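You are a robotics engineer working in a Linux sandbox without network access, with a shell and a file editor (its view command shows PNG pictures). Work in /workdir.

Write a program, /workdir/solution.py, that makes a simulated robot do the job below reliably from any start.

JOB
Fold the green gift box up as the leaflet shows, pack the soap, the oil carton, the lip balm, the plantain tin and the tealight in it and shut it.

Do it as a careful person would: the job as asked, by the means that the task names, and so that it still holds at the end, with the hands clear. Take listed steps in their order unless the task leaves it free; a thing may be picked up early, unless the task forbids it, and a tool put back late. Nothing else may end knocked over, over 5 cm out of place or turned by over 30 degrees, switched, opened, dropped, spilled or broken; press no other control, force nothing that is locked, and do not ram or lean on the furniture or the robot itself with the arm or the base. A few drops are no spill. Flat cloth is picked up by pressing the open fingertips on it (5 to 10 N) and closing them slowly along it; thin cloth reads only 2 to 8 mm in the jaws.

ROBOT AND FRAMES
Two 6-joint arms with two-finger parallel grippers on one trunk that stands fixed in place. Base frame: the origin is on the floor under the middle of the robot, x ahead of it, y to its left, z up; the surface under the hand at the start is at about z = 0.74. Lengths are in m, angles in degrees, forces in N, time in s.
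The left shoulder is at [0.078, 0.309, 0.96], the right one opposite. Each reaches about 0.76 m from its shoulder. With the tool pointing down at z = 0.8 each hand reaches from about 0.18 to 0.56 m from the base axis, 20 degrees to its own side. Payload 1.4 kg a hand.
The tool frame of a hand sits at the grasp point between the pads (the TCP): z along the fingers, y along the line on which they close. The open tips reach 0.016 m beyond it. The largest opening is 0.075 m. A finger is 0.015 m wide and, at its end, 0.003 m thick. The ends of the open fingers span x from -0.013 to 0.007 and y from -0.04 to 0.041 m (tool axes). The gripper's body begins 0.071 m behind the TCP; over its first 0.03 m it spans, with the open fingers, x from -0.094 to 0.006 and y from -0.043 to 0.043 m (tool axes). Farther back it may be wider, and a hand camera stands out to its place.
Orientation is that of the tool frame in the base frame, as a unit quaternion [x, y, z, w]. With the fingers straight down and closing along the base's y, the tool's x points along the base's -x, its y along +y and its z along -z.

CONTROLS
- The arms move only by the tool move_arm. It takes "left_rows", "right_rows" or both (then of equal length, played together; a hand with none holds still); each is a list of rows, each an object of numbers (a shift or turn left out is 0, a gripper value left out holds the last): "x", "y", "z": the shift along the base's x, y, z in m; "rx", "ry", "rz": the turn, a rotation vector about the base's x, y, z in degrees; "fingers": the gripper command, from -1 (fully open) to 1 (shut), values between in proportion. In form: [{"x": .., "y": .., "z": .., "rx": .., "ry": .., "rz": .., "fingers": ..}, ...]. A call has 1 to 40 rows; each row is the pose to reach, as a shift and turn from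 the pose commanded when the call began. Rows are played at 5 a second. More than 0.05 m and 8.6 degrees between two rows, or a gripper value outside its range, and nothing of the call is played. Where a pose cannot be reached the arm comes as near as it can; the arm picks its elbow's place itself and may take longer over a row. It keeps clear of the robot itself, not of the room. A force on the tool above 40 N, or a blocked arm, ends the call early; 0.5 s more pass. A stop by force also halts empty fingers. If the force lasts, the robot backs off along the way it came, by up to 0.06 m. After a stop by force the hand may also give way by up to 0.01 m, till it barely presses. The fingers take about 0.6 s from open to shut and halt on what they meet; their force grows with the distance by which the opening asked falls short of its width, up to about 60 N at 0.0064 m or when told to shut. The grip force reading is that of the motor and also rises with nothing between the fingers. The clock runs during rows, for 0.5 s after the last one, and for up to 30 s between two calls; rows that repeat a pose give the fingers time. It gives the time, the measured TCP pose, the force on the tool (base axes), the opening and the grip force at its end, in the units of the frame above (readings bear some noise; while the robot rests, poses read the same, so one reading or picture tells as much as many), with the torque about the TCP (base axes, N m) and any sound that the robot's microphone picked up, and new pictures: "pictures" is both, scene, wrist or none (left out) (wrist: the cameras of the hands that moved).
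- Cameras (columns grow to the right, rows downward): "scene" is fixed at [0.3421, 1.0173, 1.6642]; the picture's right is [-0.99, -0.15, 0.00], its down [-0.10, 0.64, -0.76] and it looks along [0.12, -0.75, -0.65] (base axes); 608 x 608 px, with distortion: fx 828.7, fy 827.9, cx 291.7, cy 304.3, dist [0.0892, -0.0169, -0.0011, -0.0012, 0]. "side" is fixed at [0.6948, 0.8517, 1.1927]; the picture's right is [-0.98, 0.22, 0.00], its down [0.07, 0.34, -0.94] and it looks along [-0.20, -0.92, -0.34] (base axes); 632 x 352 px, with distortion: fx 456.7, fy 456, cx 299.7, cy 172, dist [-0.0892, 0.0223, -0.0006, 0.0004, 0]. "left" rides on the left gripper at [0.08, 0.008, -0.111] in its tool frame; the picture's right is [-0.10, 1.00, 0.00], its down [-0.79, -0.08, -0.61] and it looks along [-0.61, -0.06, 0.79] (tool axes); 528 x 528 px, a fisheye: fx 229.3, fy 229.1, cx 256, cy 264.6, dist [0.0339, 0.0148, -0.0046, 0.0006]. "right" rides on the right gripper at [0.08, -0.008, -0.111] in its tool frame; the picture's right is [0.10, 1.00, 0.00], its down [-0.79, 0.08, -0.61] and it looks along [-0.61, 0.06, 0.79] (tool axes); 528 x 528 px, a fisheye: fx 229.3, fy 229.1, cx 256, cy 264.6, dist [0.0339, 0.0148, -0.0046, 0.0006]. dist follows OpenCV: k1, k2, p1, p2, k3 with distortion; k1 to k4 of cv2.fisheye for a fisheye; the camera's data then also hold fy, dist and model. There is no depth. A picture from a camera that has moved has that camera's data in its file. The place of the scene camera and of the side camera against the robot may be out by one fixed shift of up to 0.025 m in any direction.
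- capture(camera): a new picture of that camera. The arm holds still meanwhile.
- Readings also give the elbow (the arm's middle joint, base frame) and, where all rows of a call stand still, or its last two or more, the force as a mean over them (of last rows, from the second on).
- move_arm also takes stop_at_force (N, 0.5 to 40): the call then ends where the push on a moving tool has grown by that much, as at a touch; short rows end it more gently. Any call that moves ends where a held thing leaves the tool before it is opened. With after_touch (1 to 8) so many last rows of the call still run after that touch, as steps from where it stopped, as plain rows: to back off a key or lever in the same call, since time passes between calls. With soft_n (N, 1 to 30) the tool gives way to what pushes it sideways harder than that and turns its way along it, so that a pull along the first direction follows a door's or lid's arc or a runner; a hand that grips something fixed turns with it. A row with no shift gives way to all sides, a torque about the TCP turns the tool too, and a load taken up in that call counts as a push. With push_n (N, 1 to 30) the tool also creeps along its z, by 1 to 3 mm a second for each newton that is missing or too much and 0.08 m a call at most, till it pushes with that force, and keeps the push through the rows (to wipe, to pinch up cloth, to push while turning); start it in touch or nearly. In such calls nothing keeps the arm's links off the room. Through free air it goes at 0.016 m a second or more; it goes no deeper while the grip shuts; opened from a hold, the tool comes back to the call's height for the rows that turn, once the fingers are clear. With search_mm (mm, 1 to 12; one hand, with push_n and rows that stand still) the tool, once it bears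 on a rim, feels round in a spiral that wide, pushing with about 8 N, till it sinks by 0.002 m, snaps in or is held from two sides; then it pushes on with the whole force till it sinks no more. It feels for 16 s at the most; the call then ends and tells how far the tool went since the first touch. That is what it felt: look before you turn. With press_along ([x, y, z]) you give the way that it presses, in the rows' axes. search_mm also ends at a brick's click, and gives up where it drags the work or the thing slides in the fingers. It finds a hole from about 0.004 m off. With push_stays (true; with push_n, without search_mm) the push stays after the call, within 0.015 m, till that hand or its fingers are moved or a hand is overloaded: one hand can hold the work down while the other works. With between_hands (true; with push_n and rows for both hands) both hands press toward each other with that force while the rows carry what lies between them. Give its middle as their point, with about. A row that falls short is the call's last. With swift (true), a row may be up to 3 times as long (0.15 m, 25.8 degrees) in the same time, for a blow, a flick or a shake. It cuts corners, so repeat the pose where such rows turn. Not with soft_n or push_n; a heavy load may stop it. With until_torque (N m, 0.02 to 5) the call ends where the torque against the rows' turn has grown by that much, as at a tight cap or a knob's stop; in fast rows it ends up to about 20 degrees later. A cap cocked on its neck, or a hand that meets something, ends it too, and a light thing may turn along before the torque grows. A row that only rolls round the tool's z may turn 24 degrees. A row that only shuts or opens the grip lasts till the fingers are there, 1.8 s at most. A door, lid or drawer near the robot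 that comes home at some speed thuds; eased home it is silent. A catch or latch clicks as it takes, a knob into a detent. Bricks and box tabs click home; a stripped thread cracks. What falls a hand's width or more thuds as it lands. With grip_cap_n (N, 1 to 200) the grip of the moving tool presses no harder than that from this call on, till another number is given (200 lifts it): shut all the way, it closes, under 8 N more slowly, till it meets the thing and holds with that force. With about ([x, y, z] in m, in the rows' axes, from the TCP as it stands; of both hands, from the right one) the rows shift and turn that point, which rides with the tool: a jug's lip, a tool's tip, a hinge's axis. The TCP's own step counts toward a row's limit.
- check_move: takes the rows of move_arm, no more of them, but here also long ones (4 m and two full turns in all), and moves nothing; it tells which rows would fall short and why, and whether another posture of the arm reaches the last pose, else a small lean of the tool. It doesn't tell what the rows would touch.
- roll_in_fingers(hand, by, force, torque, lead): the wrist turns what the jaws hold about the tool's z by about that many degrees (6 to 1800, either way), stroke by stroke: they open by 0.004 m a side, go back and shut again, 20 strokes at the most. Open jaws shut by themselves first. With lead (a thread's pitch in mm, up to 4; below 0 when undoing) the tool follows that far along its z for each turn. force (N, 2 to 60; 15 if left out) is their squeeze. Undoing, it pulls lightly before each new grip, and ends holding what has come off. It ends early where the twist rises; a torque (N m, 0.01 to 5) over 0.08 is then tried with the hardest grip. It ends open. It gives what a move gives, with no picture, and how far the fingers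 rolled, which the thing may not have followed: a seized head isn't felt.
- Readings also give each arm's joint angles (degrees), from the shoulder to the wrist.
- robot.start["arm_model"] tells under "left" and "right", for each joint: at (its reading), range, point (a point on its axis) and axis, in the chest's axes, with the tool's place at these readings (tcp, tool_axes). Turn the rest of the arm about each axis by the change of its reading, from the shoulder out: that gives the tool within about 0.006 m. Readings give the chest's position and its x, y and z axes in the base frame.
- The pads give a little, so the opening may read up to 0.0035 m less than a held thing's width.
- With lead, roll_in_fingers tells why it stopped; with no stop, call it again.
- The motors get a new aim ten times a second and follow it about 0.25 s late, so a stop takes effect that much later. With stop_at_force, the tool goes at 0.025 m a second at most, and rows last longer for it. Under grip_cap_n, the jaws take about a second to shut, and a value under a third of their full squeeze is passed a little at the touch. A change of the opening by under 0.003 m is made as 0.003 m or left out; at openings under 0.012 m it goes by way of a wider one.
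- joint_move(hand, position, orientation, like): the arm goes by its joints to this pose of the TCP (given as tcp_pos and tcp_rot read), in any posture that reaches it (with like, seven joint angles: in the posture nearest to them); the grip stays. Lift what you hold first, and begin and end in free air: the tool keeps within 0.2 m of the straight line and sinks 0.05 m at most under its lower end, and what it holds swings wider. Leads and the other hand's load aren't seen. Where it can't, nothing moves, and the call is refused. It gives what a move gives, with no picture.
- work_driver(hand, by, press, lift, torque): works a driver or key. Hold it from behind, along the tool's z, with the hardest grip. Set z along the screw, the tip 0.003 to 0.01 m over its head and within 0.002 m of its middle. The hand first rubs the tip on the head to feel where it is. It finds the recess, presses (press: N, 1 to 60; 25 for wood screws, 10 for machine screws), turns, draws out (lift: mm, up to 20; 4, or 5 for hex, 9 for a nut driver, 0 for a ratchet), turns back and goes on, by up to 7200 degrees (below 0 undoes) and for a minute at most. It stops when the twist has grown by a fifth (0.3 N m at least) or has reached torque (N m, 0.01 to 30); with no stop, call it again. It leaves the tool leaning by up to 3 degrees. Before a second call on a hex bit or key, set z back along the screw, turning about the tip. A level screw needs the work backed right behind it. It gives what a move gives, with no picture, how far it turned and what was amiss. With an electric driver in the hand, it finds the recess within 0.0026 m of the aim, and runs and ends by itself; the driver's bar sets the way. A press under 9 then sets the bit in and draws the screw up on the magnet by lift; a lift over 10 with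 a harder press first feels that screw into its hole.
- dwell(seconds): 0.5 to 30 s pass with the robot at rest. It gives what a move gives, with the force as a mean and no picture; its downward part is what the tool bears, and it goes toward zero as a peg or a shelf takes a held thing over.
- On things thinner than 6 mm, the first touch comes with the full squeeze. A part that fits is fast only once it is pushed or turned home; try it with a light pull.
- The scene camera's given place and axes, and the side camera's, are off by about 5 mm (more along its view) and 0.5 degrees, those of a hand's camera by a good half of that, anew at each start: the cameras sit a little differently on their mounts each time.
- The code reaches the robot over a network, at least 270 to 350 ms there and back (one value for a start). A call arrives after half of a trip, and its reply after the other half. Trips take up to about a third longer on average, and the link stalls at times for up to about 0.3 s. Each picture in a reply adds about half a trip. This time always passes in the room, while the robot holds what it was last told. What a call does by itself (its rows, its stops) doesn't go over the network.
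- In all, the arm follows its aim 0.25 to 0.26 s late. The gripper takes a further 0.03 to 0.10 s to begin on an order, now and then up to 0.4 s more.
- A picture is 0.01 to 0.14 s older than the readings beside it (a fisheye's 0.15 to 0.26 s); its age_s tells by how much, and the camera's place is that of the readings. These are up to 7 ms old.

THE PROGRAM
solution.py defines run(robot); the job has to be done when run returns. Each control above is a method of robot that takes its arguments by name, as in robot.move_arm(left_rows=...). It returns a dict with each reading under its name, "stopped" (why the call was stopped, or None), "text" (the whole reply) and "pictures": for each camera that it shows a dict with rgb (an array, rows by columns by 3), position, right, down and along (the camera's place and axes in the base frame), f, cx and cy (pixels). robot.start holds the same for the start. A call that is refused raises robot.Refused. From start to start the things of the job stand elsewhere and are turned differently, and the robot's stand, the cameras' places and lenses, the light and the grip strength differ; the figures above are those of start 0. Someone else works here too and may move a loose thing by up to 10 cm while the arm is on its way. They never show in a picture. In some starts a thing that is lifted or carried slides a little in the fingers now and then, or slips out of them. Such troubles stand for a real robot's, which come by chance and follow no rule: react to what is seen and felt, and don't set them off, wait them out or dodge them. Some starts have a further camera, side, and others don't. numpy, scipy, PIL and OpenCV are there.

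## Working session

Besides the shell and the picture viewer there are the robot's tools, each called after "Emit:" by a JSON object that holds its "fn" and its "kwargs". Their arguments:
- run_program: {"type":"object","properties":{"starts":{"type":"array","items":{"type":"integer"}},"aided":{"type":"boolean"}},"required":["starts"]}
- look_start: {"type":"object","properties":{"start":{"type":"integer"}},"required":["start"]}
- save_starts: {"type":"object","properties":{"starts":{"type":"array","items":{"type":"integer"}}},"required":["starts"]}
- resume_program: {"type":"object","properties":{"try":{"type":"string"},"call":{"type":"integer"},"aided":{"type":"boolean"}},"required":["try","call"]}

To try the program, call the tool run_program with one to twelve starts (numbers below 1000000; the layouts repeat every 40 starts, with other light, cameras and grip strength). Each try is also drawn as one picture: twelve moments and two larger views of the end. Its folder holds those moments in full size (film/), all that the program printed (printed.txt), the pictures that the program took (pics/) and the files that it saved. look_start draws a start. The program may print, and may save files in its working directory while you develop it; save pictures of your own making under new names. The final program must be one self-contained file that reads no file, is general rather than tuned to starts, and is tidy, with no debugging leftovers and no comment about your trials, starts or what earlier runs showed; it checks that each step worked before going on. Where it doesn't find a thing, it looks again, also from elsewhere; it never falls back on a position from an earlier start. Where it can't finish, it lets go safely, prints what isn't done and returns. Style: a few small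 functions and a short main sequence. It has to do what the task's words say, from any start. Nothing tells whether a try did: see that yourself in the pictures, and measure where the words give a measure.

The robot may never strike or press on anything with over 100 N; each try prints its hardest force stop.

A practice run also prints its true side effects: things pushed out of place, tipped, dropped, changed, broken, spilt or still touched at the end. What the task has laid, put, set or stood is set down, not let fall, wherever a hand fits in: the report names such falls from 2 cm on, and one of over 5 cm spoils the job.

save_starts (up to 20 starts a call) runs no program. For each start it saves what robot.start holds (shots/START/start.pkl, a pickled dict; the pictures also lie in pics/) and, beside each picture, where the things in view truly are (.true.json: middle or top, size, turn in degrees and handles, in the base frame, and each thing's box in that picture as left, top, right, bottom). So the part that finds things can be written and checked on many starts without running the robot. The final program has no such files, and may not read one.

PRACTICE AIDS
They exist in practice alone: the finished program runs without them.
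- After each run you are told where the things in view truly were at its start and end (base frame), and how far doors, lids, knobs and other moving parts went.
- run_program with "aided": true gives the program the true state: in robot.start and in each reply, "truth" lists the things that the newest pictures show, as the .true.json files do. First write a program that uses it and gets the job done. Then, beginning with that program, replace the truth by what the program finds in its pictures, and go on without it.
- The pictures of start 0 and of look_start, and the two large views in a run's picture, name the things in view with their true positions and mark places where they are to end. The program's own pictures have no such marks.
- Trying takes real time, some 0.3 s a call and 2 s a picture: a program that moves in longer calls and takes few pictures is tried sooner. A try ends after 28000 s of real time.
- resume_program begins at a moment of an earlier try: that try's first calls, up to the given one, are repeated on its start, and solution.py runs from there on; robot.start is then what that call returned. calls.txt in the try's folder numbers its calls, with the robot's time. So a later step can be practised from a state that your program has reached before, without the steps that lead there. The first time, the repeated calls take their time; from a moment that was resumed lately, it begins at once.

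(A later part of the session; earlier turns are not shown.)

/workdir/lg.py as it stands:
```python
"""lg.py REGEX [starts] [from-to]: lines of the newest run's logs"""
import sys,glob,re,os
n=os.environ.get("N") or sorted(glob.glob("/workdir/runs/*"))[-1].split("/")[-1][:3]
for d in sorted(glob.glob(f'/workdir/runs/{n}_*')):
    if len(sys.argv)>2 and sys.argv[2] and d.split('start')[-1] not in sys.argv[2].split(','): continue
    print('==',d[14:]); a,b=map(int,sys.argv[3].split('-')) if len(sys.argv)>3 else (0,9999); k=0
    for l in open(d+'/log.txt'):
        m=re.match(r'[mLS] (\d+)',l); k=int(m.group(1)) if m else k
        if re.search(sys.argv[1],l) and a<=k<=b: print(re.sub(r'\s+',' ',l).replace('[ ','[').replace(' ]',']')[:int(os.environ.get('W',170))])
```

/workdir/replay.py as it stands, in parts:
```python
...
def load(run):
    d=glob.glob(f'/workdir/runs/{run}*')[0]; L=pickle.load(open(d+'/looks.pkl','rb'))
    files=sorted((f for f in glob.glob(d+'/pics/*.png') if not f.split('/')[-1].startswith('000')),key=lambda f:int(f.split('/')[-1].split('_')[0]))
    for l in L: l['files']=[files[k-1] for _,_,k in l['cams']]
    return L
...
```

```bash
cd /workdir; for s in 74 51; do n=$(grep '^S.*pack tealight' runs/091_start$s/log.txt | tail -1 | cut -d' ' -f2); W=150 python3 lg.py '^[mLSB]' $s $((n+8))-$((n+66)) | sed -E 's/ err \[[^]]*\]//; s/ g[0-9]+//; s/move<|<run_step//; s/ t[0-9]+//' ; done
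```

```text
== 091_start74
L 799 approach<hold_ridge l 388 d[-3. -1.8 0.5] BAD top:75/82 lid:19/15 nw:93/90 ffe:86/90 
m 800 hold_ridge l (-4 61 65) e(4 -0 1) w0 
m 801 settle<hold_ridge l (-0 61 62) e(0 0 4) w0 
m 802 hold_ridge l (-4 62 46) e(4 -1 8) w0 
m 803 travel r (-8 -250 117) e(8 -0 1) w51 
m 804 swing_lid r (-8 -165 49) e(8 1 2) w51 
m 805 guide r (-3 -147 54) e(3 1 2) w65 
m 806 guide r (-3 -127 66) e(5 0 2) w65 back=58 
m 807 guide r (-2 -104 73) e(5 -2 2) w65 back=70 nbe=88 
m 808 guide r (-2 -81 77) e(6 -4 -1) w65 lid=19 back=81 fbe=89 
m 809 guide r (-2 -60 74) e(8 -7 -3) w68 lid=22 back=90 
m 810 guide r (-2 -53 70) e(2 -4 -4) w68 lid=30 
m 811 guide r (-2 -46 64) e(3 -6 -4) w65 lid=38 
m 812 lower_lid r (-2 -46 63) e(2 -3 -2) w65 
m 813 lower_lid l (2 105 121) e(-2 6 -2) w0 
m 814 guide r (-2 -45 56) e(2 -1 1) w65 lid=50 
m 815 guide r (-1 -44 52) e(2 -1 3) w62 lid=59 
L 818 lower_lid<tuck_lid l 220 d[-3.3 -1.2 -0.] BAD top:75/83 lid:52/60 flap:75/60 ns:93/89 nfe:87/91 nw:94/90 ffe:86/
m 819 tuck_flap l (-1 59 124) e(1 1 1) w0 
m 820 settle<tuck_flap l (2 59 128) e(-2 1 -3) w0 
m 821 tuck_flap r (-1 -44 51) e(2 -0 3) w62 
m 822 guide l (-3 52 111) e(3 -0 4) w0 
m 823 tuck_flap r (-1 -43 51) e(2 -1 3) w62 
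m 824 guide l (-4 50 106) e(5 1 5) w0 
m 825 tuck_flap r (-1 -44 52) e(2 -1 2) w62 
m 826 guide l (2 57 93) e(2 4 -1) w0 lid=63 
m 827 tuck_flap r (-3 -42 51) e(4 -2 2) w62 
m 828 guide l (0 55 88) e(2 5 -4) w0 lid=67 
m 829 tuck_flap r (-4 -41 50) e(5 -3 3) w62 
m 830 guide l (-0 53 82) e(3 6 -5) w0 lid=72 back=86 flap=64 
m 831 tuck_flap r (-4 -42 49) e(5 -2 3) w62 
m 832 guide l (-1 51 78) e(3 5 -5) w0 flap=75 
m 833 tuck_flap r (-5 -43 49) e(5 -1 4) w62 box(401 -2 0) 
m 834 guide l (-1 50 75) e(4 6 -6) w0 lid=75 
m 835 tuck_flap r (-5 -43 47) e(5 0 3) w62 
m 836 guide l (-1 51 69) e(4 5 -9) w0 lid=78 
m 837 tuck_flap r (-5 -45 47) e(6 2 2) w59 
m 838 guide l (-1 51 69) e(5 4 -19) w0 
m 839 tuck_flap r (-5 -45 48) e(6 3 -1) w59 
m 840 guide l (-1 51 68) e(6 4 -32) w0 
m 841 tuck_flap r (-5 -46 49) e(6 4 -3) w59 
m 842 tuck_flap l (-1 51 69) e(1 3 -19) w0 box(401 -4 0) 
m 843 tuck_flap r (-5 -47 49) e(6 5 -3) w59 
m 844 tuck_flap l (-0 79 69) e(0 3 -1) w0 lid=84 back=90 flap=46 
m 845 guide r (-5 -42 40) e(5 0 4) w56 flap=39 
m 846 guide r (-4 -42 42) e(7 1 3) w56 nbe=90 
m 847 guide r (-4 -43 42) e(10 1 2) w56 
m 849 tuck_lid r (-0 -40 108) e(1 4 6) w75 box(402 4 0) lid=74 back=85 flap=54 
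m 850 travel r (-117 -451 206) e(2 1 -2) w75 
m 851 travel l (-2 118 123) e(2 -2 1) w0 lid=49 
L 854 see_lid<tuck_lid l 372 d[-2.9 -2.1 0.7] BAD top:75/83 back:55/85 lid:44/49 flap:88/56 ns:93/89 nw:96/89 ffe:86/90
m 855 travel l (-111 450 205) e(1 1 -1) w75 back=49 nbe=86 
== 091_start51
L 780 approach<hold_ridge l 378 d[-3.6 -1.5 0.2] BAD top:74/91 inner:93/88 back:41/46 lid:23/16 ns:94/89 nw:96/92 fs:94/
m 781 hold_ridge l (-5 61 64) e(5 -0 2) w0 
m 782 settle<hold_ridge l (3 62 67) e(-3 -1 -1) w0 
m 783 hold_ridge l (-4 63 46) e(4 -2 8) w0 
m 784 travel r (-7 -249 116) e(7 -2 1) w47 
m 785 swing_lid r (-4 -166 47) e(4 1 3) w47 
m 786 guide r (-2 -147 53) e(2 0 2) w62 
m 787 guide r (-3 -128 63) e(4 -1 3) w65 back=58 
m 788 guide r (-4 -105 72) e(6 -3 2) w65 back=70 
m 789 guide r (-3 -82 76) e(7 -4 1) w65 lid=20 fbe=89 back=81 nbe=89 
m 790 guide r (-0 -59 75) e(6 -7 -4) w68 lid=24 back=90 
m 791 guide r (-1 -51 69) e(1 -5 -3) w68 lid=32 
m 792 guide r (-1 -46 63) e(2 -7 -3) w65 lid=40 
m 793 lower_lid r (-1 -46 61) e(1 -2 -0) w65 
m 794 lower_lid l (3 106 120) e(-3 5 -1) w0 
m 795 guide r (-1 -45 54) e(1 -1 3) w65 lid=52 
m 796 guide r (-1 -44 51) e(2 -0 5) w63 lid=60 
L 799 lower_lid<tuck_lid l 250 d[-3.6 -1.5 -0.1] BAD top:74/91 inner:93/88 lid:53/60 flap:85/62 ns:95/89 nw:97/92 fs:94
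m 800 tuck_flap l (-2 60 114) e(2 0 2) w0 
m 801 settle<tuck_flap l (2 59 117) e(-2 1 -0) w0 
m 802 tuck_flap r (-1 -44 51) e(2 0 4) w63 
m 803 guide l (0 51 108) e(-0 -0 1) w0 
m 804 tuck_flap r (-1 -44 50) e(2 -0 4) w63 
m 805 guide l (0 47 104) e(-1 2 -0) w0 lid=62 
m 806 tuck_flap r (-1 -45 50) e(1 1 3) w62 
m 807 guide l (0 61 87) e(-1 -1 0) w0 lid=66 
m 808 tuck_flap r (-3 -44 49) e(3 0 5) w62 
m 809 guide l (-2 57 85) e(1 0 -1) w0 flap=67 
m 810 tuck_flap r (-5 -43 47) e(5 -0 6) w62 lid=69 
m 811 guide l (-1 55 77) e(2 -0 2) w0 flap=71 lid=75 back=85 
m 812 tuck_flap r (-5 -44 46) e(5 1 6) w62 
m 813 guide l (-2 50 76) e(3 0 0) w0 flap=85 
m 814 tuck_flap r (-5 -45 46) e(5 2 6) w62 box(404 -1 0) 
m 815 guide l (-1 49 76) e(3 -0 -1) w0 
m 816 tuck_flap r (-5 -45 45) e(5 3 5) w62 
m 817 guide l (-1 50 73) e(4 -1 -8) w0 
m 818 tuck_flap r (-5 -46 46) e(5 4 2) w60 
m 819 guide l (-2 49 72) e(5 -1 -19) w0 
m 820 tuck_flap r (-5 -47 48) e(5 5 -1) w59 
m 821 guide l (-2 49 71) e(6 -1 -34) w0 inner=88 top=92 
m 822 tuck_flap r (-5 -47 49) e(5 5 -3) w59 
m 823 tuck_flap l (-1 51 72) e(1 3 -22) w0 
m 824 tuck_flap r (-5 -48 49) e(5 6 -4) w59 
m 825 tuck_flap l (-2 79 67) e(2 3 1) w0 flap=52 lid=83 back=90 
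m 826 guide r (-4 -42 39) e(4 1 5) w57 flap=44 
m 827 guide r (-4 -43 41) e(7 2 4) w57 
m 828 guide r (-4 -43 41) e(9 3 4) w57 
m 830 tuck_lid r (-1 -38 110) e(1 2 4) w75 box(405 6 0) flap=59 lid=75 back=85 
m 831 travel r (-118 -451 206) e(-1 0 -2) w75 
m 832 travel l (-2 117 123) e(2 -1 1) w0 flap=61 lid=49 
L 835 see_lid<tuck_lid l 395 d[-3.5 -2.1 -0.2] BAD top:74/92 inner:93/87 back:48/85 ns:94/89 nw:97/92 fbe:84/90 
m 836 travel l (-120 446 204) e(-0 1 -0) w74 back=49 nbe=86 
```

```bash
cd /workdir; for d in runs/08[89]_* runs/091_*; do grep -q 'L.*lower_lid' $d/log.txt && { echo -n "${d:5} "; grep '^L.*\(lower_lid\|see_lid\)\|^B' $d/log.txt | awk '/lower_lid/{f=1} f' | sed -E 's/^L [0-9]+ (low|see)[^ ]* l ([0-9]+).*BAD/\1 \2/; s/ (top|inner|ns|fs|nfe|ffe|nbe|fbe|nw|fw|front):[-0-9/]*//g; s/^B.*Blocked(.{30}).*/B\1/; s/ [a-z]+=[-0-9]+//g' | tr -s ' ' | tr '\n' '|' | cut -c1-330; echo; }; done
```

```text
089_start17 low 204 lid:54/60 flap:80/62 |see 350 back:54/85 lid:46/74 flap:94/58 |B("the hand is held up")|main.B|low 252 back:89/85 flap:35/58 |see 286 lid:88/95 flap:34/84 |

089_start41 low 173 lid:70/63 flap:45/61 |see 322 flap:65/84 |

089_start50 low 266 |see 307 lid:86/95 flap:53/84 |

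089_start60 low 349 flap:56/60 |see 540 back:92/88 lid:91/95 |

089_start62 low 251 flap:55/62 |see 409 lid:91/95 flap:59/84 |

089_start69 low 339 |see 432 lid:91/96 flap:64/84 |

089_start72 low 242 lid:71/64 flap:45/65 |see 373 flap:64/85 |

089_start79 low 322 flap:55/61 |see 451 flap:66/84 |

089_start9 low 333 flap:55/59 |see 531 flap:64/84 |

091_start42 low 290 flap:45/62 |see 456 flap:65/84 |

091_start44 low 262 flap:50/59 |see 414 lid:91/95 flap:64/84 |

091_start47 low 281 |see 458 lid:91/95 flap:59/84 |

091_start51 low 250 lid:53/60 flap:85/62 |see 395 back:48/85 |low 356 back:89/85 lid:68/72 flap:50/61 |see 363 back:48/86 lid:57/49 flap:49/61 |low 325 back:89/84 flap:55/61 |see 401 back:49/85 lid:55/50 flap:94/60 |low 349 back:88/84 flap:55/60 |see 389 back:55/65 |B 1016 /main.py", line 934, in run_step| raise Failed(complaint.format(*wha

091_start58 low 307 |see 467 lid:91/95 flap:59/84 |

091_start74 low 220 lid:52/60 flap:75/60 |see 372 back:55/85 lid:44/49 flap:88/56 |low 258 back:90/70 lid:37/58 |B("a wing is caught on a side")|low 268 back:87/81 lid:55/61 flap:60/56 |see 374 back:61/65 lid:43/52 flap:55/48 |low 294 |see 314 back:50/85 lid:56/51 flap:12/55 |B 1005 /main.py", line 934, in run_step| raise Failed(complaint.f

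091_start75 low 285 |see 335 back:55/86 lid:45/49 flap:58/53 |low 285 back:88/85 flap:45/53 |see 369 back:49/86 |low 302 back:89/84 lid:65/70 flap:65/54 |see 372 back:57/86 lid:45/52 flap:60/53 |low 355 back:89/85 flap:45/53 |see 400 back:54/66 |B 1239 /main.py", line 934, in run_step| raise Failed(complaint.format(*what))|main.Failed: the 

091_start78 low 323 lid:72/61 flap:50/58 |see 381 back:49/86 |low 356 flap:50/55 |see 376 lid:85/96 flap:41/84 |see 383 lid:85/95 flap:40/84 |see 392 lid:86/95 flap:40/84 |B 864 orkdir/main.py", line 934, in run_step| raise Failed(complaint.format(*what))|main.Failed: the lid is not quite down||
```

```bash
cd /workdir; cat replay.py; sed -n '1,/^def patches/p' src/2_vision.py
```

```text
"""offline replay of the looks of a run"""
import sys,glob,pickle,copy,cv2,numpy as np
sys.path.insert(0,'/workdir')
import main as M
np.set_printoptions(precision=1,suppress=True,linewidth=220)
def load(run):
    d=glob.glob(f'/workdir/runs/{run}*')[0]; L=pickle.load(open(d+'/looks.pkl','rb'))
    files=sorted((f for f in glob.glob(d+'/pics/*.png') if not f.split('/')[-1].startswith('000')),key=lambda f:int(f.split('/')[-1].split('_')[0]))
    for l in L: l['files']=[files[k-1] for _,_,k in l['cams']]
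    return L
def pictures(l): return [M.Picture({**c,'rgb':cv2.imread(f)[...,::-1]}) for (c,_,_),f in zip(l['cams'],l['files'])]
def cell_of(l):
    d,arms=copy.deepcopy(l['before']); c=M.Cell.__new__(M.Cell); c.__dict__.update(d,arms={})
    for h,a in arms.items(): c.arms[h]=M.Arm.__new__(M.Arm); c.arms[h].__dict__.update(a,cell=c,adrift=False)
    return c
def look(c,l):
    c.reply=l['reply']; P=pictures(l); c.call=lambda *a,**k: c.reply; c.capture=lambda cam: P[0] if cam=='scene' else P[1]
    for a in c.arms.values(): a.adrift=False
    return c.look(c.arms[l['hand']] if l['hand'] else None,*l['loose'])
def draw(views,c,path,scale=1.5):
    ims=[]
    for p,cam in views:
        im=cv2.resize(np.uint8(p.rgb[...,::-1]),None,fx=scale,fy=scale)
        poses=np.linalg.inv(cam)@c.box()@M.panel_poses(c.angles)
        pts,own,px,n=M.green_edges(p,poses,list(M.INDEX.values()))
        for q in px: cv2.circle(im,tuple(np.int32(np.round((q+.5)*scale-.5))),1,(0,0,255),-1)
        ims.append(im)
    h=max(i.shape[0] for i in ims); cv2.imwrite(path,np.hstack([np.pad(i,((0,h-i.shape[0]),(0,0),(0,0))) for i in ims]))
def bad(c,l): return ' '.join('%s:%.0f/%.0f'%(k,v,l['ang'][k]) for k,v in c.angles.items() if k in l['ang'] and abs(v-l['ang'][k])>3.5)
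# ---------------------------------------------------------------- pictures

class Picture:
    """A camera's picture with its lens. Points and rays are in the camera's frame."""

    def __init__(self, data):
        u, _, vt = np.linalg.svd(np.c_[data["right"], data["down"], data["along"]])
        self.pose = pose(1000 * np.array(data["position"]), u @ vt)
        self.focal, self.centre = np.array([data["f"], data["fy"]]), np.array([data["cx"], data["cy"]])
        self.dist, self.fisheye = np.array(data["dist"]), data["model"] == "fisheye"
        self.rgb = cv2.GaussianBlur(np.float32(data["rgb"]), (0, 0), 0.7)
        red, green, blue = self.rgb.transpose(2, 0, 1)
        self.value = self.rgb.max(2)
        self.green = (green - red) / (green + red + 20)
        self.card = np.float32((self.green > 0.06) & (green > blue)) - ((self.green < -0.05) & (self.value > 45))

    def bent(self, r):
        """How far from the picture's middle the lens puts what an ideal one puts at r."""
        terms = self.dist[:4] if self.fisheye else self.dist[:2]
        return r * (1 + sum(k * r ** (2 * n + 2) for n, k in enumerate(terms)))

    def project(self, P):
        side = np.hypot(P[..., 0], P[..., 1]) + 1e-9
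        r = self.bent(np.arctan2(side, P[..., 2]) if self.fisheye else side / P[..., 2])
        return self.centre + self.focal * P[..., :2] * (r / side)[..., None]

    def rays(self, pixels):
        flat = (pixels - self.centre) / self.focal
        seen = r = np.linalg.norm(flat, axis=-1, keepdims=True) + 1e-9
        for _ in range(12):
            r = r * seen / self.bent(r)
        off = r if self.fisheye else np.arctan(r)
        return np.concatenate([flat / seen * np.sin(off), np.cos(off)], -1)

    def pixels(self, stride):
        rows, columns = self.value.shape
        return np.mgrid[:columns:stride, :rows:stride].reshape(2, -1).T


def sample(layer, pixels):
    return map_coordinates(layer, [pixels[..., 1], pixels[..., 0]], order=1)


def slopes(function, x, scale):
    """A function's value and its derivatives; those with no scale are left out."""
    value = function(x)
    return value, np.array([(function(x + d) - value) / d.sum() if d.any() else 0 * value
                            for d in np.diag(scale * 1e-3)]).T


def robust_step(miss, J, offset, weight, spread):
    """The step that takes the misses toward zero, heeding the prior and slighting outliers."""
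    step = np.zeros(len(offset))
    for _ in range(5):
        w = 1 / (1 + ((miss + J @ step) / spread) ** 2) / 2.25
        info = J.T @ (J * w[:, None]) + weight
        step = -np.linalg.solve(info, J.T @ (w * miss) + weight @ offset)
    return step, info


FINGER_OUTLINE = np.array([
    [-36, 0, -30], [-31.1, 0, -22], [-27.3, 0, -16], [-23.6, 0, -10], [-20.3, 0, -5], [-17.1, 0, 0],
    [-12.9, 0, 5], [-7.6, 0, 11], [-5, 0.3, 15.4], [6, 3.6, 8], [6, 5.1, 0], [6, 6.9, -10],
    [6, 8.9, -16], [6, 11.4, -22], [6, 14.8, -30], [6, 18.1, -38]])


def camera_mount(picture, stated, width):
    """The pose of a hand's camera in the tool's frame, from the outline of the fingers it sees."""
    def outline(x):
        view = np.linalg.inv(stated @ nudge(x))
        return np.array([picture.project(carry(view, (FINGER_OUTLINE + [0, width / 2, 0]) * [1, g, 1]))
                         for g in (1, -1)])

    light = np.log(picture.value + 60)
    x, scale = np.zeros(6), np.array([3, 3, 3, 0.3, 0.3, 0.3])
    for reach in (18, 12, 8, 5, 3, 2, 2):
        pixels = outline(x)
        normal = np.gradient(pixels, axis=1)[..., ::-1] * [[[1, -1]], [[-1, 1]]]
        normal = (normal / np.linalg.norm(normal, axis=-1, keepdims=True)).reshape(-1, 2)
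        pixels, s = pixels.reshape(-1, 2), np.arange(-reach, reach + 0.01, 0.1)
        outside, inside, deep = (sample(light, pixels[:, None] + (s + d)[:, None] * normal[:, None])
                                 for d in (1, -1, -2))
        rise = outside - inside - 0.5 * np.maximum(deep - 4.9, 0)
        found, ok = pixels + s[rise.argmax(1), None] * normal, rise.max(1) > 0.15
        miss, J = slopes(lambda x: ((outline(x).reshape(-1, 2) - found) * normal).sum(1)[ok], x, scale)
        x = x + robust_step(miss, J, x, np.diag((3 * scale) ** -2), max(reach / 5, 0.4))[0]
    return stated @ nudge(x)


def render(poses, panels, rays, behind=None):
    """How far each ray goes to the given panels, and whether it ends on a green face there."""
    depth, green = behind or (np.full(len(rays), np.inf), np.zeros(len(rays), bool))
    for k in panels:
        normals = BOUNDS[k][:, :3] @ poses[k, :3, :3].T
        slope = np.float32(normals) @ rays.T + np.float32(1e-9)
        t = np.float32(BOUNDS[k][:, 3] + normals @ poses[k, :3, 3])[:, None] / slope
        entry = np.where(slope < 0, t, 0)
        near = entry.max(0)
        hit = (near > 0) & (near < depth) & (near < np.where(slope > 0, t, np.inf).min(0))
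        depth, green = np.where(hit, near, depth), np.where(hit, entry[:2].max(0) == near, green)
    return depth, green


def green_edges(picture, poses, panels):
    """The edge points at which the picture should turn from green to card edge or table."""
    pick = np.isin(EDGE_PANEL, panels)
    owner, points = EDGE_PANEL[pick], EDGE[pick]
    up, out = poses[owner, :3, 2], np.einsum("nij,nj->ni", poses[owner, :3, :3], EDGE_NORMAL[pick])
    points = points + np.outer((place(poses, owner, points) * up).sum(1) < 0, [0, 0, CARD])
    X = place(poses, owner, points)
    pixels = picture.project(X)
    normal = (picture.project(X + 0.1 * np.cross(up, out)) - pixels)[:, ::-1] * [1, -1]
    normal *= np.sign(((picture.project(X + 0.1 * out) - pixels) * normal).sum(1))[:, None]
    normal /= np.linalg.norm(normal, axis=1)[:, None] + 1e-12
    distance = np.linalg.norm(X, axis=1)
    ok = (pixels > 5).all(1) & (pixels < np.array(picture.value.shape[::-1]) - 5).all(1)
    ok &= X[:, 2] > 0.42 * distance
    for offset, expected in ((-2.5, True), (1, False), (3, False)):
        depth, green = render(poses, range(len(PANELS)), np.float32(picture.rays(pixels + offset * normal)))
        ok &= (green == expected) & (depth > 0.9 * distance)
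    return points[ok], owner[ok], pixels[ok], normal[ok]


def nearest_edges(picture, pixels, normal, reach):
    """Where the green ends along each normal, if it does within reach."""
    s = np.arange(-reach - 2.5, reach + 2.6, 0.5)
    path = pixels[:, None] + s[:, None] * normal[:, None]
    G, card = sample(picture.green, path), sample(picture.card, path)
    ends = (G[:, 4:-6] > 0.02) & (G[:, 5:-5] <= 0.02) & (card[:, :-10] > 0.5) & (card[:, 10:] < -0.5)
    i, k = np.arange(len(pixels)), np.where(ends, abs(s[4:-6]), np.inf).argmin(1)
    inside, outside = G[i, k + 4], G[i, k + 5]
    return ends[i, k], pixels + (s[k + 4] + 0.5 * (inside - 0.02) / (inside - outside + 1e-9))[:, None] * normal


def fit_edges(pictures, model, prior, cov, start, free, panels, reaches):
    """Fits the free parameters to the green edges. The model gives the panels' poses in each camera's frame.

    Each of reaches is one round: how many pixels off the edges may be in each picture.
    Returns the parameters, their covariance and, for each picture, how many edge points it bears out.
    """
    x, weight = start, np.linalg.inv(cov)
    for round_ in reaches:
        found = []
        for picture, poses, reach in zip(pictures, model(x), round_):
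            points, owner, pixels, normal = green_edges(picture, poses, panels)
            ok, ends = nearest_edges(picture, pixels, normal, reach)
            found.append((picture, points[ok], owner[ok], ends[ok], normal[ok]))

        def misses(x):
            return [((picture.project(place(poses, owner, points)) - ends) * normal).sum(1)
                    for poses, (picture, points, owner, ends, normal) in zip(model(x), found)]

        miss, J = slopes(lambda x: np.concatenate(misses(x)), x, np.isin(range(len(x)), free))
        spread = np.concatenate([np.full(len(entry[1]), reach / 4) for entry, reach in zip(found, round_)])
        step, info = robust_step(miss, J, x - prior, weight, spread)
        x = x + step
    return x, np.linalg.inv(info), [int((abs(miss) < 1).sum()) for miss in misses(x)]


def best_angles(pictures, views, angles, choices):
    """Of the choices for some panels' angles, the one whose look the pictures match best."""
    moving = with_children(choices[0])
    still = [k for k in INDEX.values() if k not in moving]
    options = np.array([panel_poses({**angles, **choice}) for choice in choices])
    pick = np.isin(EDGE_PANEL, moving)
    swept = np.concatenate([place(poses, EDGE_PANEL[pick], EDGE[pick]) for poses in options[::3]])
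    scores = np.zeros(len(choices))
    for picture, view in zip(pictures, views):
        seen = picture.project(carry(view, swept)).clip(-500, 1100)
        region = cv2.fillConvexPoly(np.zeros(picture.value.shape, np.uint8), cv2.convexHull(np.int32(seen)), 1)
        pixels = picture.pixels(2)
        pixels = pixels[(region * picture.card)[pixels[:, 1], pixels[:, 0]] != 0]
        rays, card = np.float32(picture.rays(pixels)), picture.card[pixels[:, 1], pixels[:, 0]]
        behind = render(view @ options[0], still, rays)
        scores += [card @ render(view @ poses, moving, rays, behind)[1] for poses in options]
    return choices[scores.argmax()]


def best_place(picture, camera, angles, panels, guess):
    """The box's x, y and yaw, not far from a guess, at which its panels cover the most green."""
    def cover(options):
        seen = picture.project(np.array([carry(view @ on_table(*option), points) for option in options]))
        return sample(card, seen).mean(1)

    grid = np.mgrid[-144:150:16, -270:175:16].reshape(2, -1).T
    owner, k = np.nonzero([(grid @ planes[2:, :2].T < planes[2:, 3]).all(1) & (k in panels)
                           for k, planes in enumerate(BOUNDS)])
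    points = place(panel_poses(angles), owner, np.c_[grid[k], np.full(len(k), CARD / 2)])
    view, best, card = np.linalg.inv(camera), guess, cv2.GaussianBlur(picture.card, (0, 0), 2)
    for reach in ([135, 135, 32], [50, 50, 12], [20, 20, 5], [8, 8, 2]):
        options = best + np.mgrid[-1:1:7j, -1:1:7j, -1:1:7j].reshape(3, -1).T * reach
        best = options[cover(options).argmax()]
    return best


# Colours as log(red / green) and log(green / blue), less those of the table's wood.
COLOURS = {"wood": (0, 0), "grey": (-0.2, -0.3), "green": (-0.65, -0.1), "yellow": (-0.03, 0.4),
           "purple": (0.11, -0.8), "pink": (0.24, -0.48), "blue": (-0.5, -0.65)}


def patches(picture, colour):
```

```bash
cd /workdir; cat > tk.sh <<'E'
#!/bin/bash
# tuck details: tk.sh run_dir [attempt]
awk '/^L.*lower_lid/{k++} k=='${2:-1}' {print} /^L.*see_lid/&&k=='${2:-1}'{exit}' $1/log.txt | grep -v 'tuck_flap r\|travel' | sed -E 's/ err \[[^]]*\]//; s/ g[0-9]+//; s/move<|<run_step//; s/ t[0-9]+//; s/ (top|inner|ns|fs|nfe|ffe|nbe|fbe|nw|fw|front)[:=][-0-9/]*//g; s/ w0//; s/^m [0-9]+ (guide|tuck_flap|tuck_lid|settle<tuck_flap)//' | tr -s ' ' | tr '\n' '|' | cut -c1-1100; echo
E
chmod +x tk.sh; for s in 75 78 58 44 42; do echo -n "$s "; grep '^S.*stand_back' runs/091_start$s/log.txt | grep -o 'flap=[0-9]*'; ./tk.sh runs/091_start$s 1; done; ./tk.sh runs/091_start75 2;  ./tk.sh runs/091_start78 2; ./tk.sh runs/091_start51 3
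```

```text
75 flap=56
L 1022 lower_lid<tuck_lid l 285 d[-1.5 -1.8 -0. ] BAD | l (-3 74 108) e(3 -0 0) | l (2 72 107) e(-2 2 1) | l (-3 69 96) e(3 -0 2) | l (-2 69 88) e(3 -0 3) | l (-1 59 89) e(4 5 -0) lid=69 flap=66 | l (-0 55 89) e(4 8 -5) lid=71 back=86 | l (-1 54 85) e(4 10 -7) lid=73 flap=75 | l (-1 53 78) e(5 10 -7) flap=82 | l (-1 53 77) e(6 11 -9) lid=76 | l (-2 53 76) e(7 12 -18) | l (-2 53 75) e(8 13 -31) | l (-2 52 75) e(7 12 -43) | l (-2 53 76) e(2 1 -26) | l (-0 80 68) e(0 2 -0) lid=84 flap=44 back=90 | r (-6 -38 39) e(6 -3 5) w56 flap=37 | r (-6 -39 40) e(9 -3 5) w56 | r (-5 -39 40) e(11 -4 5) w56 | r (-1 -38 110) e(1 3 5) w75 box(432 2 -2) lid=78 flap=51 back=86 |L 1058 see_lid<tuck_lid l 335 d[-2. -2.8 -0.4] BAD back:55/86 lid:45/49 flap:58/53 |

78 flap=58
L 738 lower_lid<tuck_lid l 323 d[-2.9 -2.2 -0.4] BAD lid:72/61 flap:50/58 | l (-3 79 91) e(3 1 1) | l (4 80 91) e(-4 0 1) | l (-2 71 79) e(2 1 2) | l (-1 69 75) e(2 3 -0) | l (-1 62 70) e(3 4 -0) lid=75 back=88 flap=76 | l (-1 61 70) e(3 1 -3) | l (-1 59 69) e(4 -2 -6) lid=78 back=86 flap=73 | l (-1 57 69) e(4 -5 -8) | l (-1 56 69) e(4 -9 -10) | l (-0 53 68) e(4 -10 -12) box(443 -2 1) | l (-0 51 63) e(5 -14 -16) | l (-0 51 59) e(5 -18 -23) | l (0 57 56) e(-0 -3 -6) back=90 flap=49 | l (2 82 67) e(-2 -0 1) flap=43 | r (-4 -48 40) e(5 7 4) w58 flap=36 | r (-2 -41 41) e(7 3 4) w55 box(444 0 1) lid=86 flap=32 | r (-2 -41 42) e(8 3 3) w55 | r (2 -39 107) e(-0 4 7) w75 box(444 7 1) lid=78 back=86 flap=52 |L 774 see_lid<tuck_lid l 381 d[-2.3 -2. -0.3] BAD back:49/86 |

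58 flap=59
L 795 lower_lid<tuck_lid l 307 d[-2.3 -0.8 -0.5] BAD | l (-2 69 113) e(2 1 1) | l (1 70 113) e(-1 0 1) | l (-4 65 100) e(4 0 3) lid=63 | l (-3 63 95) e(5 0 3) | l (-3 59 89) e(7 3 2) lid=67 back=88 flap=70 | l (-3 56 87) e(8 4 -2) flap=78 | l (-3 52 81) e(10 6 -1) lid=72 back=85 flap=89 | l (-2 49 78) e(10 8 -3) flap=97 | l (-1 50 75) e(10 8 -3) flap=100 | l (-1 52 65) e(11 8 -2) lid=77 | l (-1 54 55) e(11 7 0) lid=82 flap=97 | l (-1 56 50) e(12 7 -3) lid=84 | l (-1 55 51) e(1 -1 -0) | l (-1 82 67) e(1 -1 2) box(417 10 0) lid=92 flap=87 | r (-6 -40 35) e(6 -2 9) w57 | r (-6 -41 36) e(9 -2 11) w57 | r (-5 -41 36) e(11 -2 14) w57 lid=94 flap=85 | r (-0 -40 109) e(0 3 6) w75 |L 831 see_lid<tuck_lid l 467 d[-2.6 -1. -0.3] BAD lid:91/95 flap:59/84 |

44 flap=59
L 900 lower_lid<tuck_lid l 262 d[-3.4 -3.1 0.1] BAD flap:50/59 | l (-3 67 122) e(3 0 1) | l (3 68 123) e(-3 -1 0) | l (-3 65 110) e(3 -1 2) | l (-0 63 104) e(2 1 2) | l (-1 57 93) e(2 6 -3) lid=66 back=86 flap=77 | l (-0 56 88) e(2 9 -6) lid=69 flap=84 | l (-1 55 83) e(3 10 -7) lid=71 flap=89 | l (-5 54 75) e(7 11 -4) flap=100 | l (-4 53 74) e(9 11 -5) flap=103 | l (-4 53 67) e(11 15 -6) lid=73 | l (-4 56 56) e(13 15 -4) lid=79 | l (-3 60 49) e(14 15 -5) lid=82 flap=101 | l (-3 58 49) e(3 -4 1) | l (0 83 66) e(-0 -1 2) box(401 12 0) lid=94 flap=86 | r (-6 -41 34) e(6 -2 10) w56 | r (-5 -42 35) e(8 -3 12) w56 | r (-4 -43 36) e(10 -3 15) w56 | r (1 -43 110) e(-1 4 4) w75 box(401 10 0) |L 936 see_lid<tuck_lid l 414 d[-3.5 -3.2 -0.1] BAD lid:91/95 flap:64/84 |

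42 flap=60
L 821 lower_lid<tuck_lid l 290 d[-2.7 -2. -0.4] BAD flap:45/62 | l (-3 65 126) e(3 1 1) | l (4 65 127) e(-4 1 1) | l (-4 65 112) e(4 -1 4) | l (-1 64 107) e(3 -1 3) | l (-2 57 96) e(4 8 -5) back=84 lid=66 flap=80 | l (-2 54 92) e(5 14 -10) flap=93 | l (-4 55 81) e(8 15 -7) flap=101 | l (-4 54 78) e(10 18 -8) flap=106 | l (-3 55 75) e(11 19 -8) lid=68 | l (-2 58 68) e(11 20 -10) lid=72 | l (-3 61 57) e(11 19 -8) box(401 12 0) lid=79 flap=102 | l (-3 62 48) e(12 17 -7) lid=83 flap=99 | l (-3 59 46) e(3 -5 4) box(400 10 1) lid=86 flap=103 | l (0 83 65) e(-0 -1 3) lid=94 flap=85 | r (-7 -39 34) e(7 -3 10) w58 | r (-6 -39 36) e(10 -4 12) w55 | r (-5 -41 36) e(12 -3 14) w55 box(400 8 1) | r (0 -39 112) e(0 3 3) w75 |L 857 see_lid<tuck_lid l 456 d[-2.5 -2.3 0. ] BAD flap:65/84 |

L 1082 lower_lid<tuck_lid l 285 d[-1.6 -2.4 -0.3] BAD back:88/85 flap:45/53 | l (-2 77 100) e(2 1 1) | l (2 79 101) e(-2 -1 0) | l (-2 73 89) e(2 0 1) | l (-1 75 82) e(2 -0 1) | l (-4 59 79) e(6 10 -3) flap=60 | l (-4 58 77) e(8 11 -5) flap=70 | l (-3 56 74) e(9 12 -6) flap=76 | l (-3 56 74) e(11 11 -8) | l (-3 56 73) e(12 11 -9) | l (-2 56 72) e(13 12 -14) | l (-3 55 71) e(15 13 -25) | l (-3 54 70) e(14 12 -36) | l (-3 55 72) e(3 -1 -21) | l (-2 80 67) e(2 2 1) lid=86 flap=45 | r (-8 -39 39) e(7 -4 5) w57 flap=40 back=90 | r (-8 -39 40) e(10 -6 5) w57 | r (-7 -41 40) e(12 -5 6) w57 | r (-3 -42 108) e(2 4 6) w75 box(433 4 -3) lid=77 flap=51 back=86 |L 1118 see_lid<tuck_lid l 369 d[-3.2 -3.4 -1.3] BAD back:49/86 |

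L 798 lower_lid<tuck_lid l 356 d[-2.1 -2.3 -0.5] BAD flap:50/55 | l (-2 76 100) e(2 2 -1) | l (1 79 97) e(-1 -1 2) | l (-3 73 88) e(3 1 1) | l (-3 68 82) e(5 4 1) | l (-3 62 76) e(6 6 0) flap=68 | l (-3 58 74) e(8 9 0) flap=82 | l (-3 56 74) e(9 9 -1) flap=86 | l (-1 53 75) e(8 10 -4) flap=92 | l (-1 53 74) e(9 11 -5) | l (-1 54 66) e(9 12 -4) lid=79 | l (-1 56 55) e(10 12 -2) lid=83 | l (-2 57 50) e(11 14 -5) | l (-1 56 51) e(1 -3 -0) | l (2 82 66) e(-2 -0 2) lid=96 flap=84 | r (-7 -39 33) e(6 -3 10) w57 | r (-6 -40 35) e(10 -3 13) w57 | r (-6 -41 36) e(12 -4 15) w57 | r (-1 -42 106) e(1 5 8) w75 box(443 10 0) |L 834 see_lid<tuck_lid l 376 d[-2.1 -1.9 0.3] BAD lid:85/96 flap:41/84 |

L 919 lower_lid<tuck_lid l 325 d[-3.4 -2.1 0.4] BAD back:89/84 flap:55/61 | l (-4 80 92) e(4 -1 2) | l (2 77 93) e(-2 1 1) | l (-2 73 81) e(2 -1 3) | l (-2 67 77) e(4 3 2) | l (-1 63 74) e(4 5 2) flap=69 | l (-1 59 75) e(4 8 -1) flap=72 | l (-1 56 73) e(5 10 -3) flap=81 | l (-2 54 71) e(6 12 -3) box(406 17 -1) flap=85 lid=75 | l (0 53 71) e(5 14 -5) flap=88 | l (-2 55 67) e(7 15 -5) | l (-4 58 57) e(10 13 -4) flap=91 | l (-3 60 51) e(11 13 -6) back=90 | l (-3 58 51) e(3 -5 -1) | l (-0 83 64) e(0 -1 4) | r (-8 -44 50) e(5 -5 -6) w58 | r (-8 -43 51) e(8 -7 -12) w55 | r (-8 -44 51) e(10 -8 -16) w56 flap=93 | r (-3 -46 109) e(-0 3 6) w75 box(408 22 -1) flap=60 lid=75 back=85 |L 955 see_lid<tuck_lid l 401 d[-3.5 -1.9 -0.7] BAD back:49/85 lid:55/50 flap:94/60 |
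```

```bash
cd /workdir; n=$(grep '^S.*pack tealight' runs/091_start23/log.txt | tail -1 | cut -d' ' -f2); W=150 python3 lg.py '^[mLSB]' 23 $((n+8))-$((n+42)) | sed -E 's/ err \[[^]]*\]//; s/ g[0-9]+//; s/move<|<run_step//; s/ t[0-9]+//; s/ (top|inner|ns|fs|nfe|ffe|nbe|fbe|front)[:=][-0-9/]*//g' ; grep '^S.*stand_back' runs/091_start23/log.txt; grep '^B' runs/091_start23/log.txt | cut -c1-6,90-150;  W=150 python3 lg.py '^[NB]' 54 | tail -12;  W=150 python3 lg.py '^[NB]' 45 | tail -22
```

```text
== 091_start23
L 789 take<bring l 300 d[2.3 -0.4 -0.7] BAD back:22/17 lid:15/43 flap:68/-68
m 790 take l (39 -57 31) e(3 -4 1) w35 
m 791 settle<take l (43 -62 30) e(-1 2 2) w35 
m 792 take l (42 -62 24) e(0 2 -18) w35 
m 793 settle<take l (43 -61 23) e(-1 0 -17) w35 
m 794 take l (44 -64 24) e(-2 3 -18) w26 back=12 
m 795 take l (44 -57 27) e(-2 -4 9) w25 box(302 51 5) 
m 796 travel l (41 -29 65) e(1 -3 8) w26 box(312 79 -7) tilt13 back=14 
L 799 bring<pack l 131 d[-23.7 2.4 -0.2] BAD back:23/14 lid:15/44 flap:68/-68
m 800 bring l (50 -28 30) e(1 -4 4) w24 box(306 113 -5) tilt2 back=19 
m 801 settle<bring l (51 -29 31) e(1 -3 2) w24 tilt2 
m 802 bring l (50 -30 24) e(1 -2 -13) w24 box(308 112 -5) 
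m 803 settle<bring l (50 -30 23) e(1 -2 -12) w24 
m 804 bring l (50 -30 23) e(1 -2 -20) w24 
m 805 bring l (54 -31 71) e(-3 -1 2) w32 
m 806 bring l (53 -30 73) e(-1 -2 -0) w75 
L 809 bring<pack l 304 d[1.8 -1.7 -0.5] BAD lid:14/44 flap:64/-68 
S 810 pack oil carton box(308 112 -5) back=19 flap=-68 nw=88 lid=44 fw=88 
m 811 travel l (-62 337 205) e(1 -1 -1) w75 
m 812 travel l (-8 86 93) e(8 -0 1) w0 
L 815 approach<hold_ridge l 357 d[-0.7 -1.8 -0.3] BAD lid:15/44 flap:65/-68 
m 816 hold_ridge l (-8 62 64) e(8 -1 2) w0 
m 817 settle<hold_ridge l (4 61 65) e(-4 0 1) w0 
m 818 hold_ridge l (-6 60 50) e(6 0 4) w0 
m 819 travel r (-17 -258 91) e(17 -1 3) w0 
m 820 swing_lid r (-5 -171 26) e(5 0 1) w0 
m 821 guide r (2 -159 43) e(-2 -3 -4) w19 flap=-66 lid=47 
m 822 guide r (-0 -152 53) e(-0 -2 -2) w54 back=21 flap=-56 lid=52 
S 601 t1352 stand_back [400   0   0] box(400 3 1) front=89 top=94 inner=85 ffe=90 fs=90 nfe=90 ns=90 back=47 fbe=87 flap=62 nw=88 lid=15 nbe=87 fw=89
B 834 n.Blocked: the box is not to be seen|
B 857 ")|main.Blocked: the hand is held up|
B 868 ed")|main.Blocked: the box has moved|
B 888 ")|main.Blocked: the hand is held up|
B 895 led: the lid's flap is not tucked in|
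N oil carton True (519 -18 2) true(522 -21 754 6 90) 
N lip balm True (492 -408 0) true(491 -410 751 0 0) 
N lip balm True (430 -20 0) true(429 -18 754 0 0) 
N plantain tin True (510 247 -61) true(512 248 749 62 0) 
N plantain tin True (408 29 -75) true(411 31 752 69 0) 
N tealight True (542 324 -94) true(543 323 748 -61 0) 
N tealight False true(460 27 751 -28 0) 
N tealight False true(460 27 751 -28 0) 
N tealight False true(460 27 751 -28 0) 
N tealight False true(460 27 751 -28 0) 
N tealight False true(460 27 751 -28 0) 
B 1023 search| raise Failed(f"the {things[0].name} is nowhere to be seen")|main.Failed: the tealight is nowhere to be seen| 
N oil carton True (406 -448 80) true(407 -447 751 80 0) 
N lip balm True (436 -368 -16) true(439 -367 751 -15 0) 
N plantain tin True (391 247 -94) true(397 253 749 14 0) 
N tealight True (460 229 -74) true(464 229 748 -2 0) 
N soap True (379 371 30) true(387 377 750 30 0) 
N oil carton True (400 -450 79) true(407 -447 751 80 0) 
N lip balm True (432 -370 -17) true(439 -367 751 -15 0) 
N plantain tin True (391 247 -94) true(397 253 749 14 0) 
N tealight True (458 223 -94) true(464 229 748 -2 0) 
N tealight False true(464 229 748 -2 0) 
N tealight True (458 223 -73) true(464 229 748 -2 0) 
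N tealight False true(464 229 748 -2 0) 
N tealight True (459 222 -88) true(464 229 748 -2 0) 
N tealight False true(464 229 748 -2 0) 
N tealight True (459 222 -86) true(464 229 748 -2 0) 
N tealight False true(464 229 748 -2 0) 
N tealight True (459 222 -74) true(464 229 748 -2 0) 
N tealight False true(464 229 748 -2 0) 
N tealight True (458 223 -93) true(464 229 748 -2 0) 
N tealight False true(464 229 748 -2 0) 
N tealight True (459 222 -71) true(464 229 748 -2 0) 
B 91 e 1333, in take| raise Failed(f"the {thing.name} cannot be picked up")|main.Failed: the tealight cannot be picked up| 
```

```bash
cd /workdir; n=$(grep '^S.*raise_wall front' runs/091_start55/log.txt | tail -1 | cut -d' ' -f2); W=150 python3 lg.py '^[mLSBP]' 55 $((n))-$((n+40)) | sed -E 's/ err \[[^]]*\]//; s/ g[0-9]+//; s/move<|<run_step//; s/ t[0-9]+//'; W=150 python3 lg.py 'lock_front<|^P' 55 $((n+40))-999 | sed -E 's/ err \[[^]]*\]//'
```

```text
== 091_start55
S 427 raise_wall front box(391 21 -1) nbe=82 ns=81 nfe=83 inner=54 front=35 ffe=82 fs=81 fbe=81 
P 17 (-1, [0, -1, 0], (0, -30)) 
m 428 travel r (-9 -32 73) e(9 2 7) w0 
L 431 approach<pin r 321 d[1.4 -3.4 -0.3] BAD front:30/35 top:55/-1 inner:-1/54 ffe:90/82 
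m 432 pin r (1 -27 3) e(-1 -3 -1) w0 box(399 29 -2) 
m 433 travel l (-9 138 77) e(9 -1 3) w74 
L 436 approach<lock_front l 210 d[0.6 -4. 0.4] BAD front:30/34 top:53/-1 inner:-2/54 ffe:90/82 
m 437 lock_front l (-5 93 45) e(5 -1 3) w74 
m 438 settle<lock_front l (0 95 45) e(-0 -2 3) w74 
m 439 guide l (-4 71 52) e(4 -0 4) w75 front=39 
m 440 guide l (-4 63 59) e(6 3 3) w75 front=56 
m 441 guide l (-4 59 62) e(8 3 4) w75 front=63 
m 442 guide l (-3 54 64) e(9 3 5) w75 nfe=86 front=72 ffe=86 
m 443 guide l (3 47 71) e(5 6 0) w75 nfe=89 front=86 ffe=89 
m 444 guide l (3 46 71) e(4 6 -1) w75 
m 445 guide l (-1 51 63) e(6 6 -2) w55 front=90 
m 446 guide l (-2 47 57) e(7 7 -3) w53 nfe=91 inner=66 
m 447 guide l (-2 44 51) e(8 8 -4) w50 nfe=93 inner=80 top=2 ffe=92 
m 448 guide l (-2 44 43) e(9 9 -3) w47 inner=96 
m 449 guide l (-2 45 36) e(10 8 -1) w44 nfe=91 inner=108 top=5 
m 450 guide l (-2 47 33) e(11 8 -3) w41 inner=112 top=10 STOP stopped in row 2 (left hand): the held thing 
m 451 after_stop<move r (-3 -33 3) e(-4 -4 -0) w0 
m 452 guide l (-2 47 31) e(11 8 0) w41 inner=115 ffe=90 
m 453 guide l (-2 49 30) e(12 8 -4) w37 ns=84 inner=118 top=12 STOP stopped in row 2 (left hand): the held thing 
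m 454 after_stop<move r (-2 -32 3) e(-5 -6 -0) w0 
m 455 guide l (-2 49 29) e(12 8 -2) w36 inner=121 top=9 
m 456 guide l (-2 52 26) e(13 8 -5) w32 ns=86 inner=125 top=16 STOP stopped in row 2 (left hand): the held thing 
m 457 after_stop<move r (-1 -31 3) e(-6 -6 -0) w0 
m 458 guide l (-2 50 23) e(13 10 -2) w32 inner=127 top=14 
m 459 guide l (-1 55 21) e(13 9 -5) w25 top=24 STOP stopped in row 2 (left hand): the held thing 
m 460 after_stop<move r (-0 -31 3) e(-7 -6 -0) w0 
m 461 guide l (-2 53 20) e(14 10 -3) w26 
m 462 guide l (-1 57 17) e(13 10 -4) w22 inner=124 top=35 STOP stopped in row 2 (left hand): the held thing 
m 463 after_stop<move r (-0 -31 3) e(-7 -7 -1) w0 
m 464 guide l (0 58 15) e(12 9 -3) w22 
m 465 lock_front l (-0 61 15) e(0 -3 -1) w8 top=56 
m 466 lock_front l (-1 64 13) e(1 -1 1) w8 box(401 30 -1) inner=120 top=59 
m 467 lock_front l (-1 59 12) e(1 4 2) w30 inner=112 top=46 
== 091_start55
L 472 lock_front<run_step l 168 d[0.5 -3.9 0.6] BAD front:48/52 top:85/30 inner:11/72 nfe:82/86 fs:87/81 ffe:90/83 
P 17 (-1, [0, -1, 0], (0, -30)) 
L 516 lock_front<run_step l 171 d[1.4 -9.7 0.1] BAD front:43/52 top:85/32 inner:33/72 ffe:89/83 
P 17 (-1, [0, -1, 0], (0, -30)) 
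L 561 lock_front<run_step l 168 d[2.6 -9.9 0.4] BAD front:43/52 top:84/32 inner:21/72 fs:89/84 ffe:89/83 
P 17 (-1, [0, -1, 0], (0, -30)) 
L 602 lock_front<run_step l 175 d[2.4 -10.3 0.4] BAD front:43/52 top:84/32 inner:22/72 nfe:81/86 fs:89/84 ffe:89/83 
```

```bash
cd /workdir; W=150 python3 lg.py '^[mLSBN]' 23 601-700 | sed -E 's/ err \[[^]]*\]//; s/ g[0-9]+//; s/move<|<run_step//; s/ t[0-9]+//; s/ (top|inner|ns|fs|nfe|ffe|nbe|fbe|front)[:=][-0-9/]*//g' | grep -n 'flap=\|lid=\|STOP\|^S' | head; W=150 python3 lg.py '^[mLK]' 55 | awk '/K top/{k=NR} {a[NR]=$0} END{for(i=1;i<=NR;i++) if(a[i]~/^K top|inner=|top=/ && i<=k) print a[i]}' | sed -E 's/ err \[[^]]*\]//; s/ g[0-9]+//; s/move<|<run_step//' | head -40
python3 - <<'E'
import sys; sys.path.insert(0,'/workdir')
from replay import *
a=[l for l in load('091_start45') if l['hand']==-1]; b=load('091_start54'); b=[l for l in b if l['hand']==-1]
print([l['n'] for l in b[-7:]])
fs=[a[0]['files'][1],a[1]['files'][1],b[-5]['files'][1]]
cv2.imwrite('v/a.png',np.hstack([cv2.imread(f) for f in fs]))
E
```

```text
2:S 601 stand_back [400 0 0] box(400 3 1) back=47 flap=62 nw=88 lid=15 fw=89 
34:S 635 pack soap box(400 3 1) back=47 flap=62 nw=88 lid=15 fw=89 
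56:S 663 pack oil carton box(401 2 0) back=46 flap=62 nw=88 lid=15 fw=89 
66:m 676 travel r (-56 -27 76) e(8 -5 -3) w22 box(337 -77 13) back=90 lid=80 
68:m 680 bring r (-43 -19 51) e(-3 -14 -17) w22 box(311 -106 18) back=87 flap=24 lid=89 
69:m 681 settle<bring r (-44 -20 46) e(-2 -13 -12) w22 flap=0 lid=92 
70:m 682 bring r (-44 -20 44) e(-2 -13 -32) w22 flap=-14 
71:m 683 settle<bring r (-48 -21 33) e(2 -11 -22) w22 flap=-67 lid=96 
73:m 685 bring r (-46 -32 70) e(-3 -1 3) w32 box(312 -114 19) flap=-13 lid=81 
77:m 690 travel r (-154 -308 204) e(-0 2 -0) w75 back=46 flap=-11 lid=52 
K top l lean55 sway10 -0->2 true 1 -0 
K top l lean55 sway10 2->2 true 1 -0 
K top l lean55 sway10 2->2 true 1 -0 
K top l lean55 sway20 2->-0 true 1 -0 
m 313 t755 prise l (-9 128 14) e(10 -8 13) w30 box(369 5 -1) inner=14 
K top l lean55 sway20 -0->10 true -1 14 
m 339 t810 squash r (2 110 10) e(-2 -6 -3) w11 box(374 4 -1) inner=22 STOP stopped in row 16 (right hand): the arm was b 
K top r lean46 sway20 10->21 true 1 22 
m 355 t845 squash l (-7 119 20) e(7 -18 -12) w41 box(376 -13 -1) inner=70 
m 357 t849 stroke l (-3 142 28) e(3 -8 -2) w75 inner=36 
K top l lean46 sway20 22->33 true 0 36 
m 382 t900 squash r (2 97 6) e(-2 1 3) w14 box(381 7 -1) inner=144 top=10 
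m 384 t905 stroke r (-1 132 27) e(1 -3 -1) w75 inner=76 top=1 
K top r lean46 sway20 33->73 true 1 76 
[964, 974, 984, 989, 997, 1007, 1017]
```

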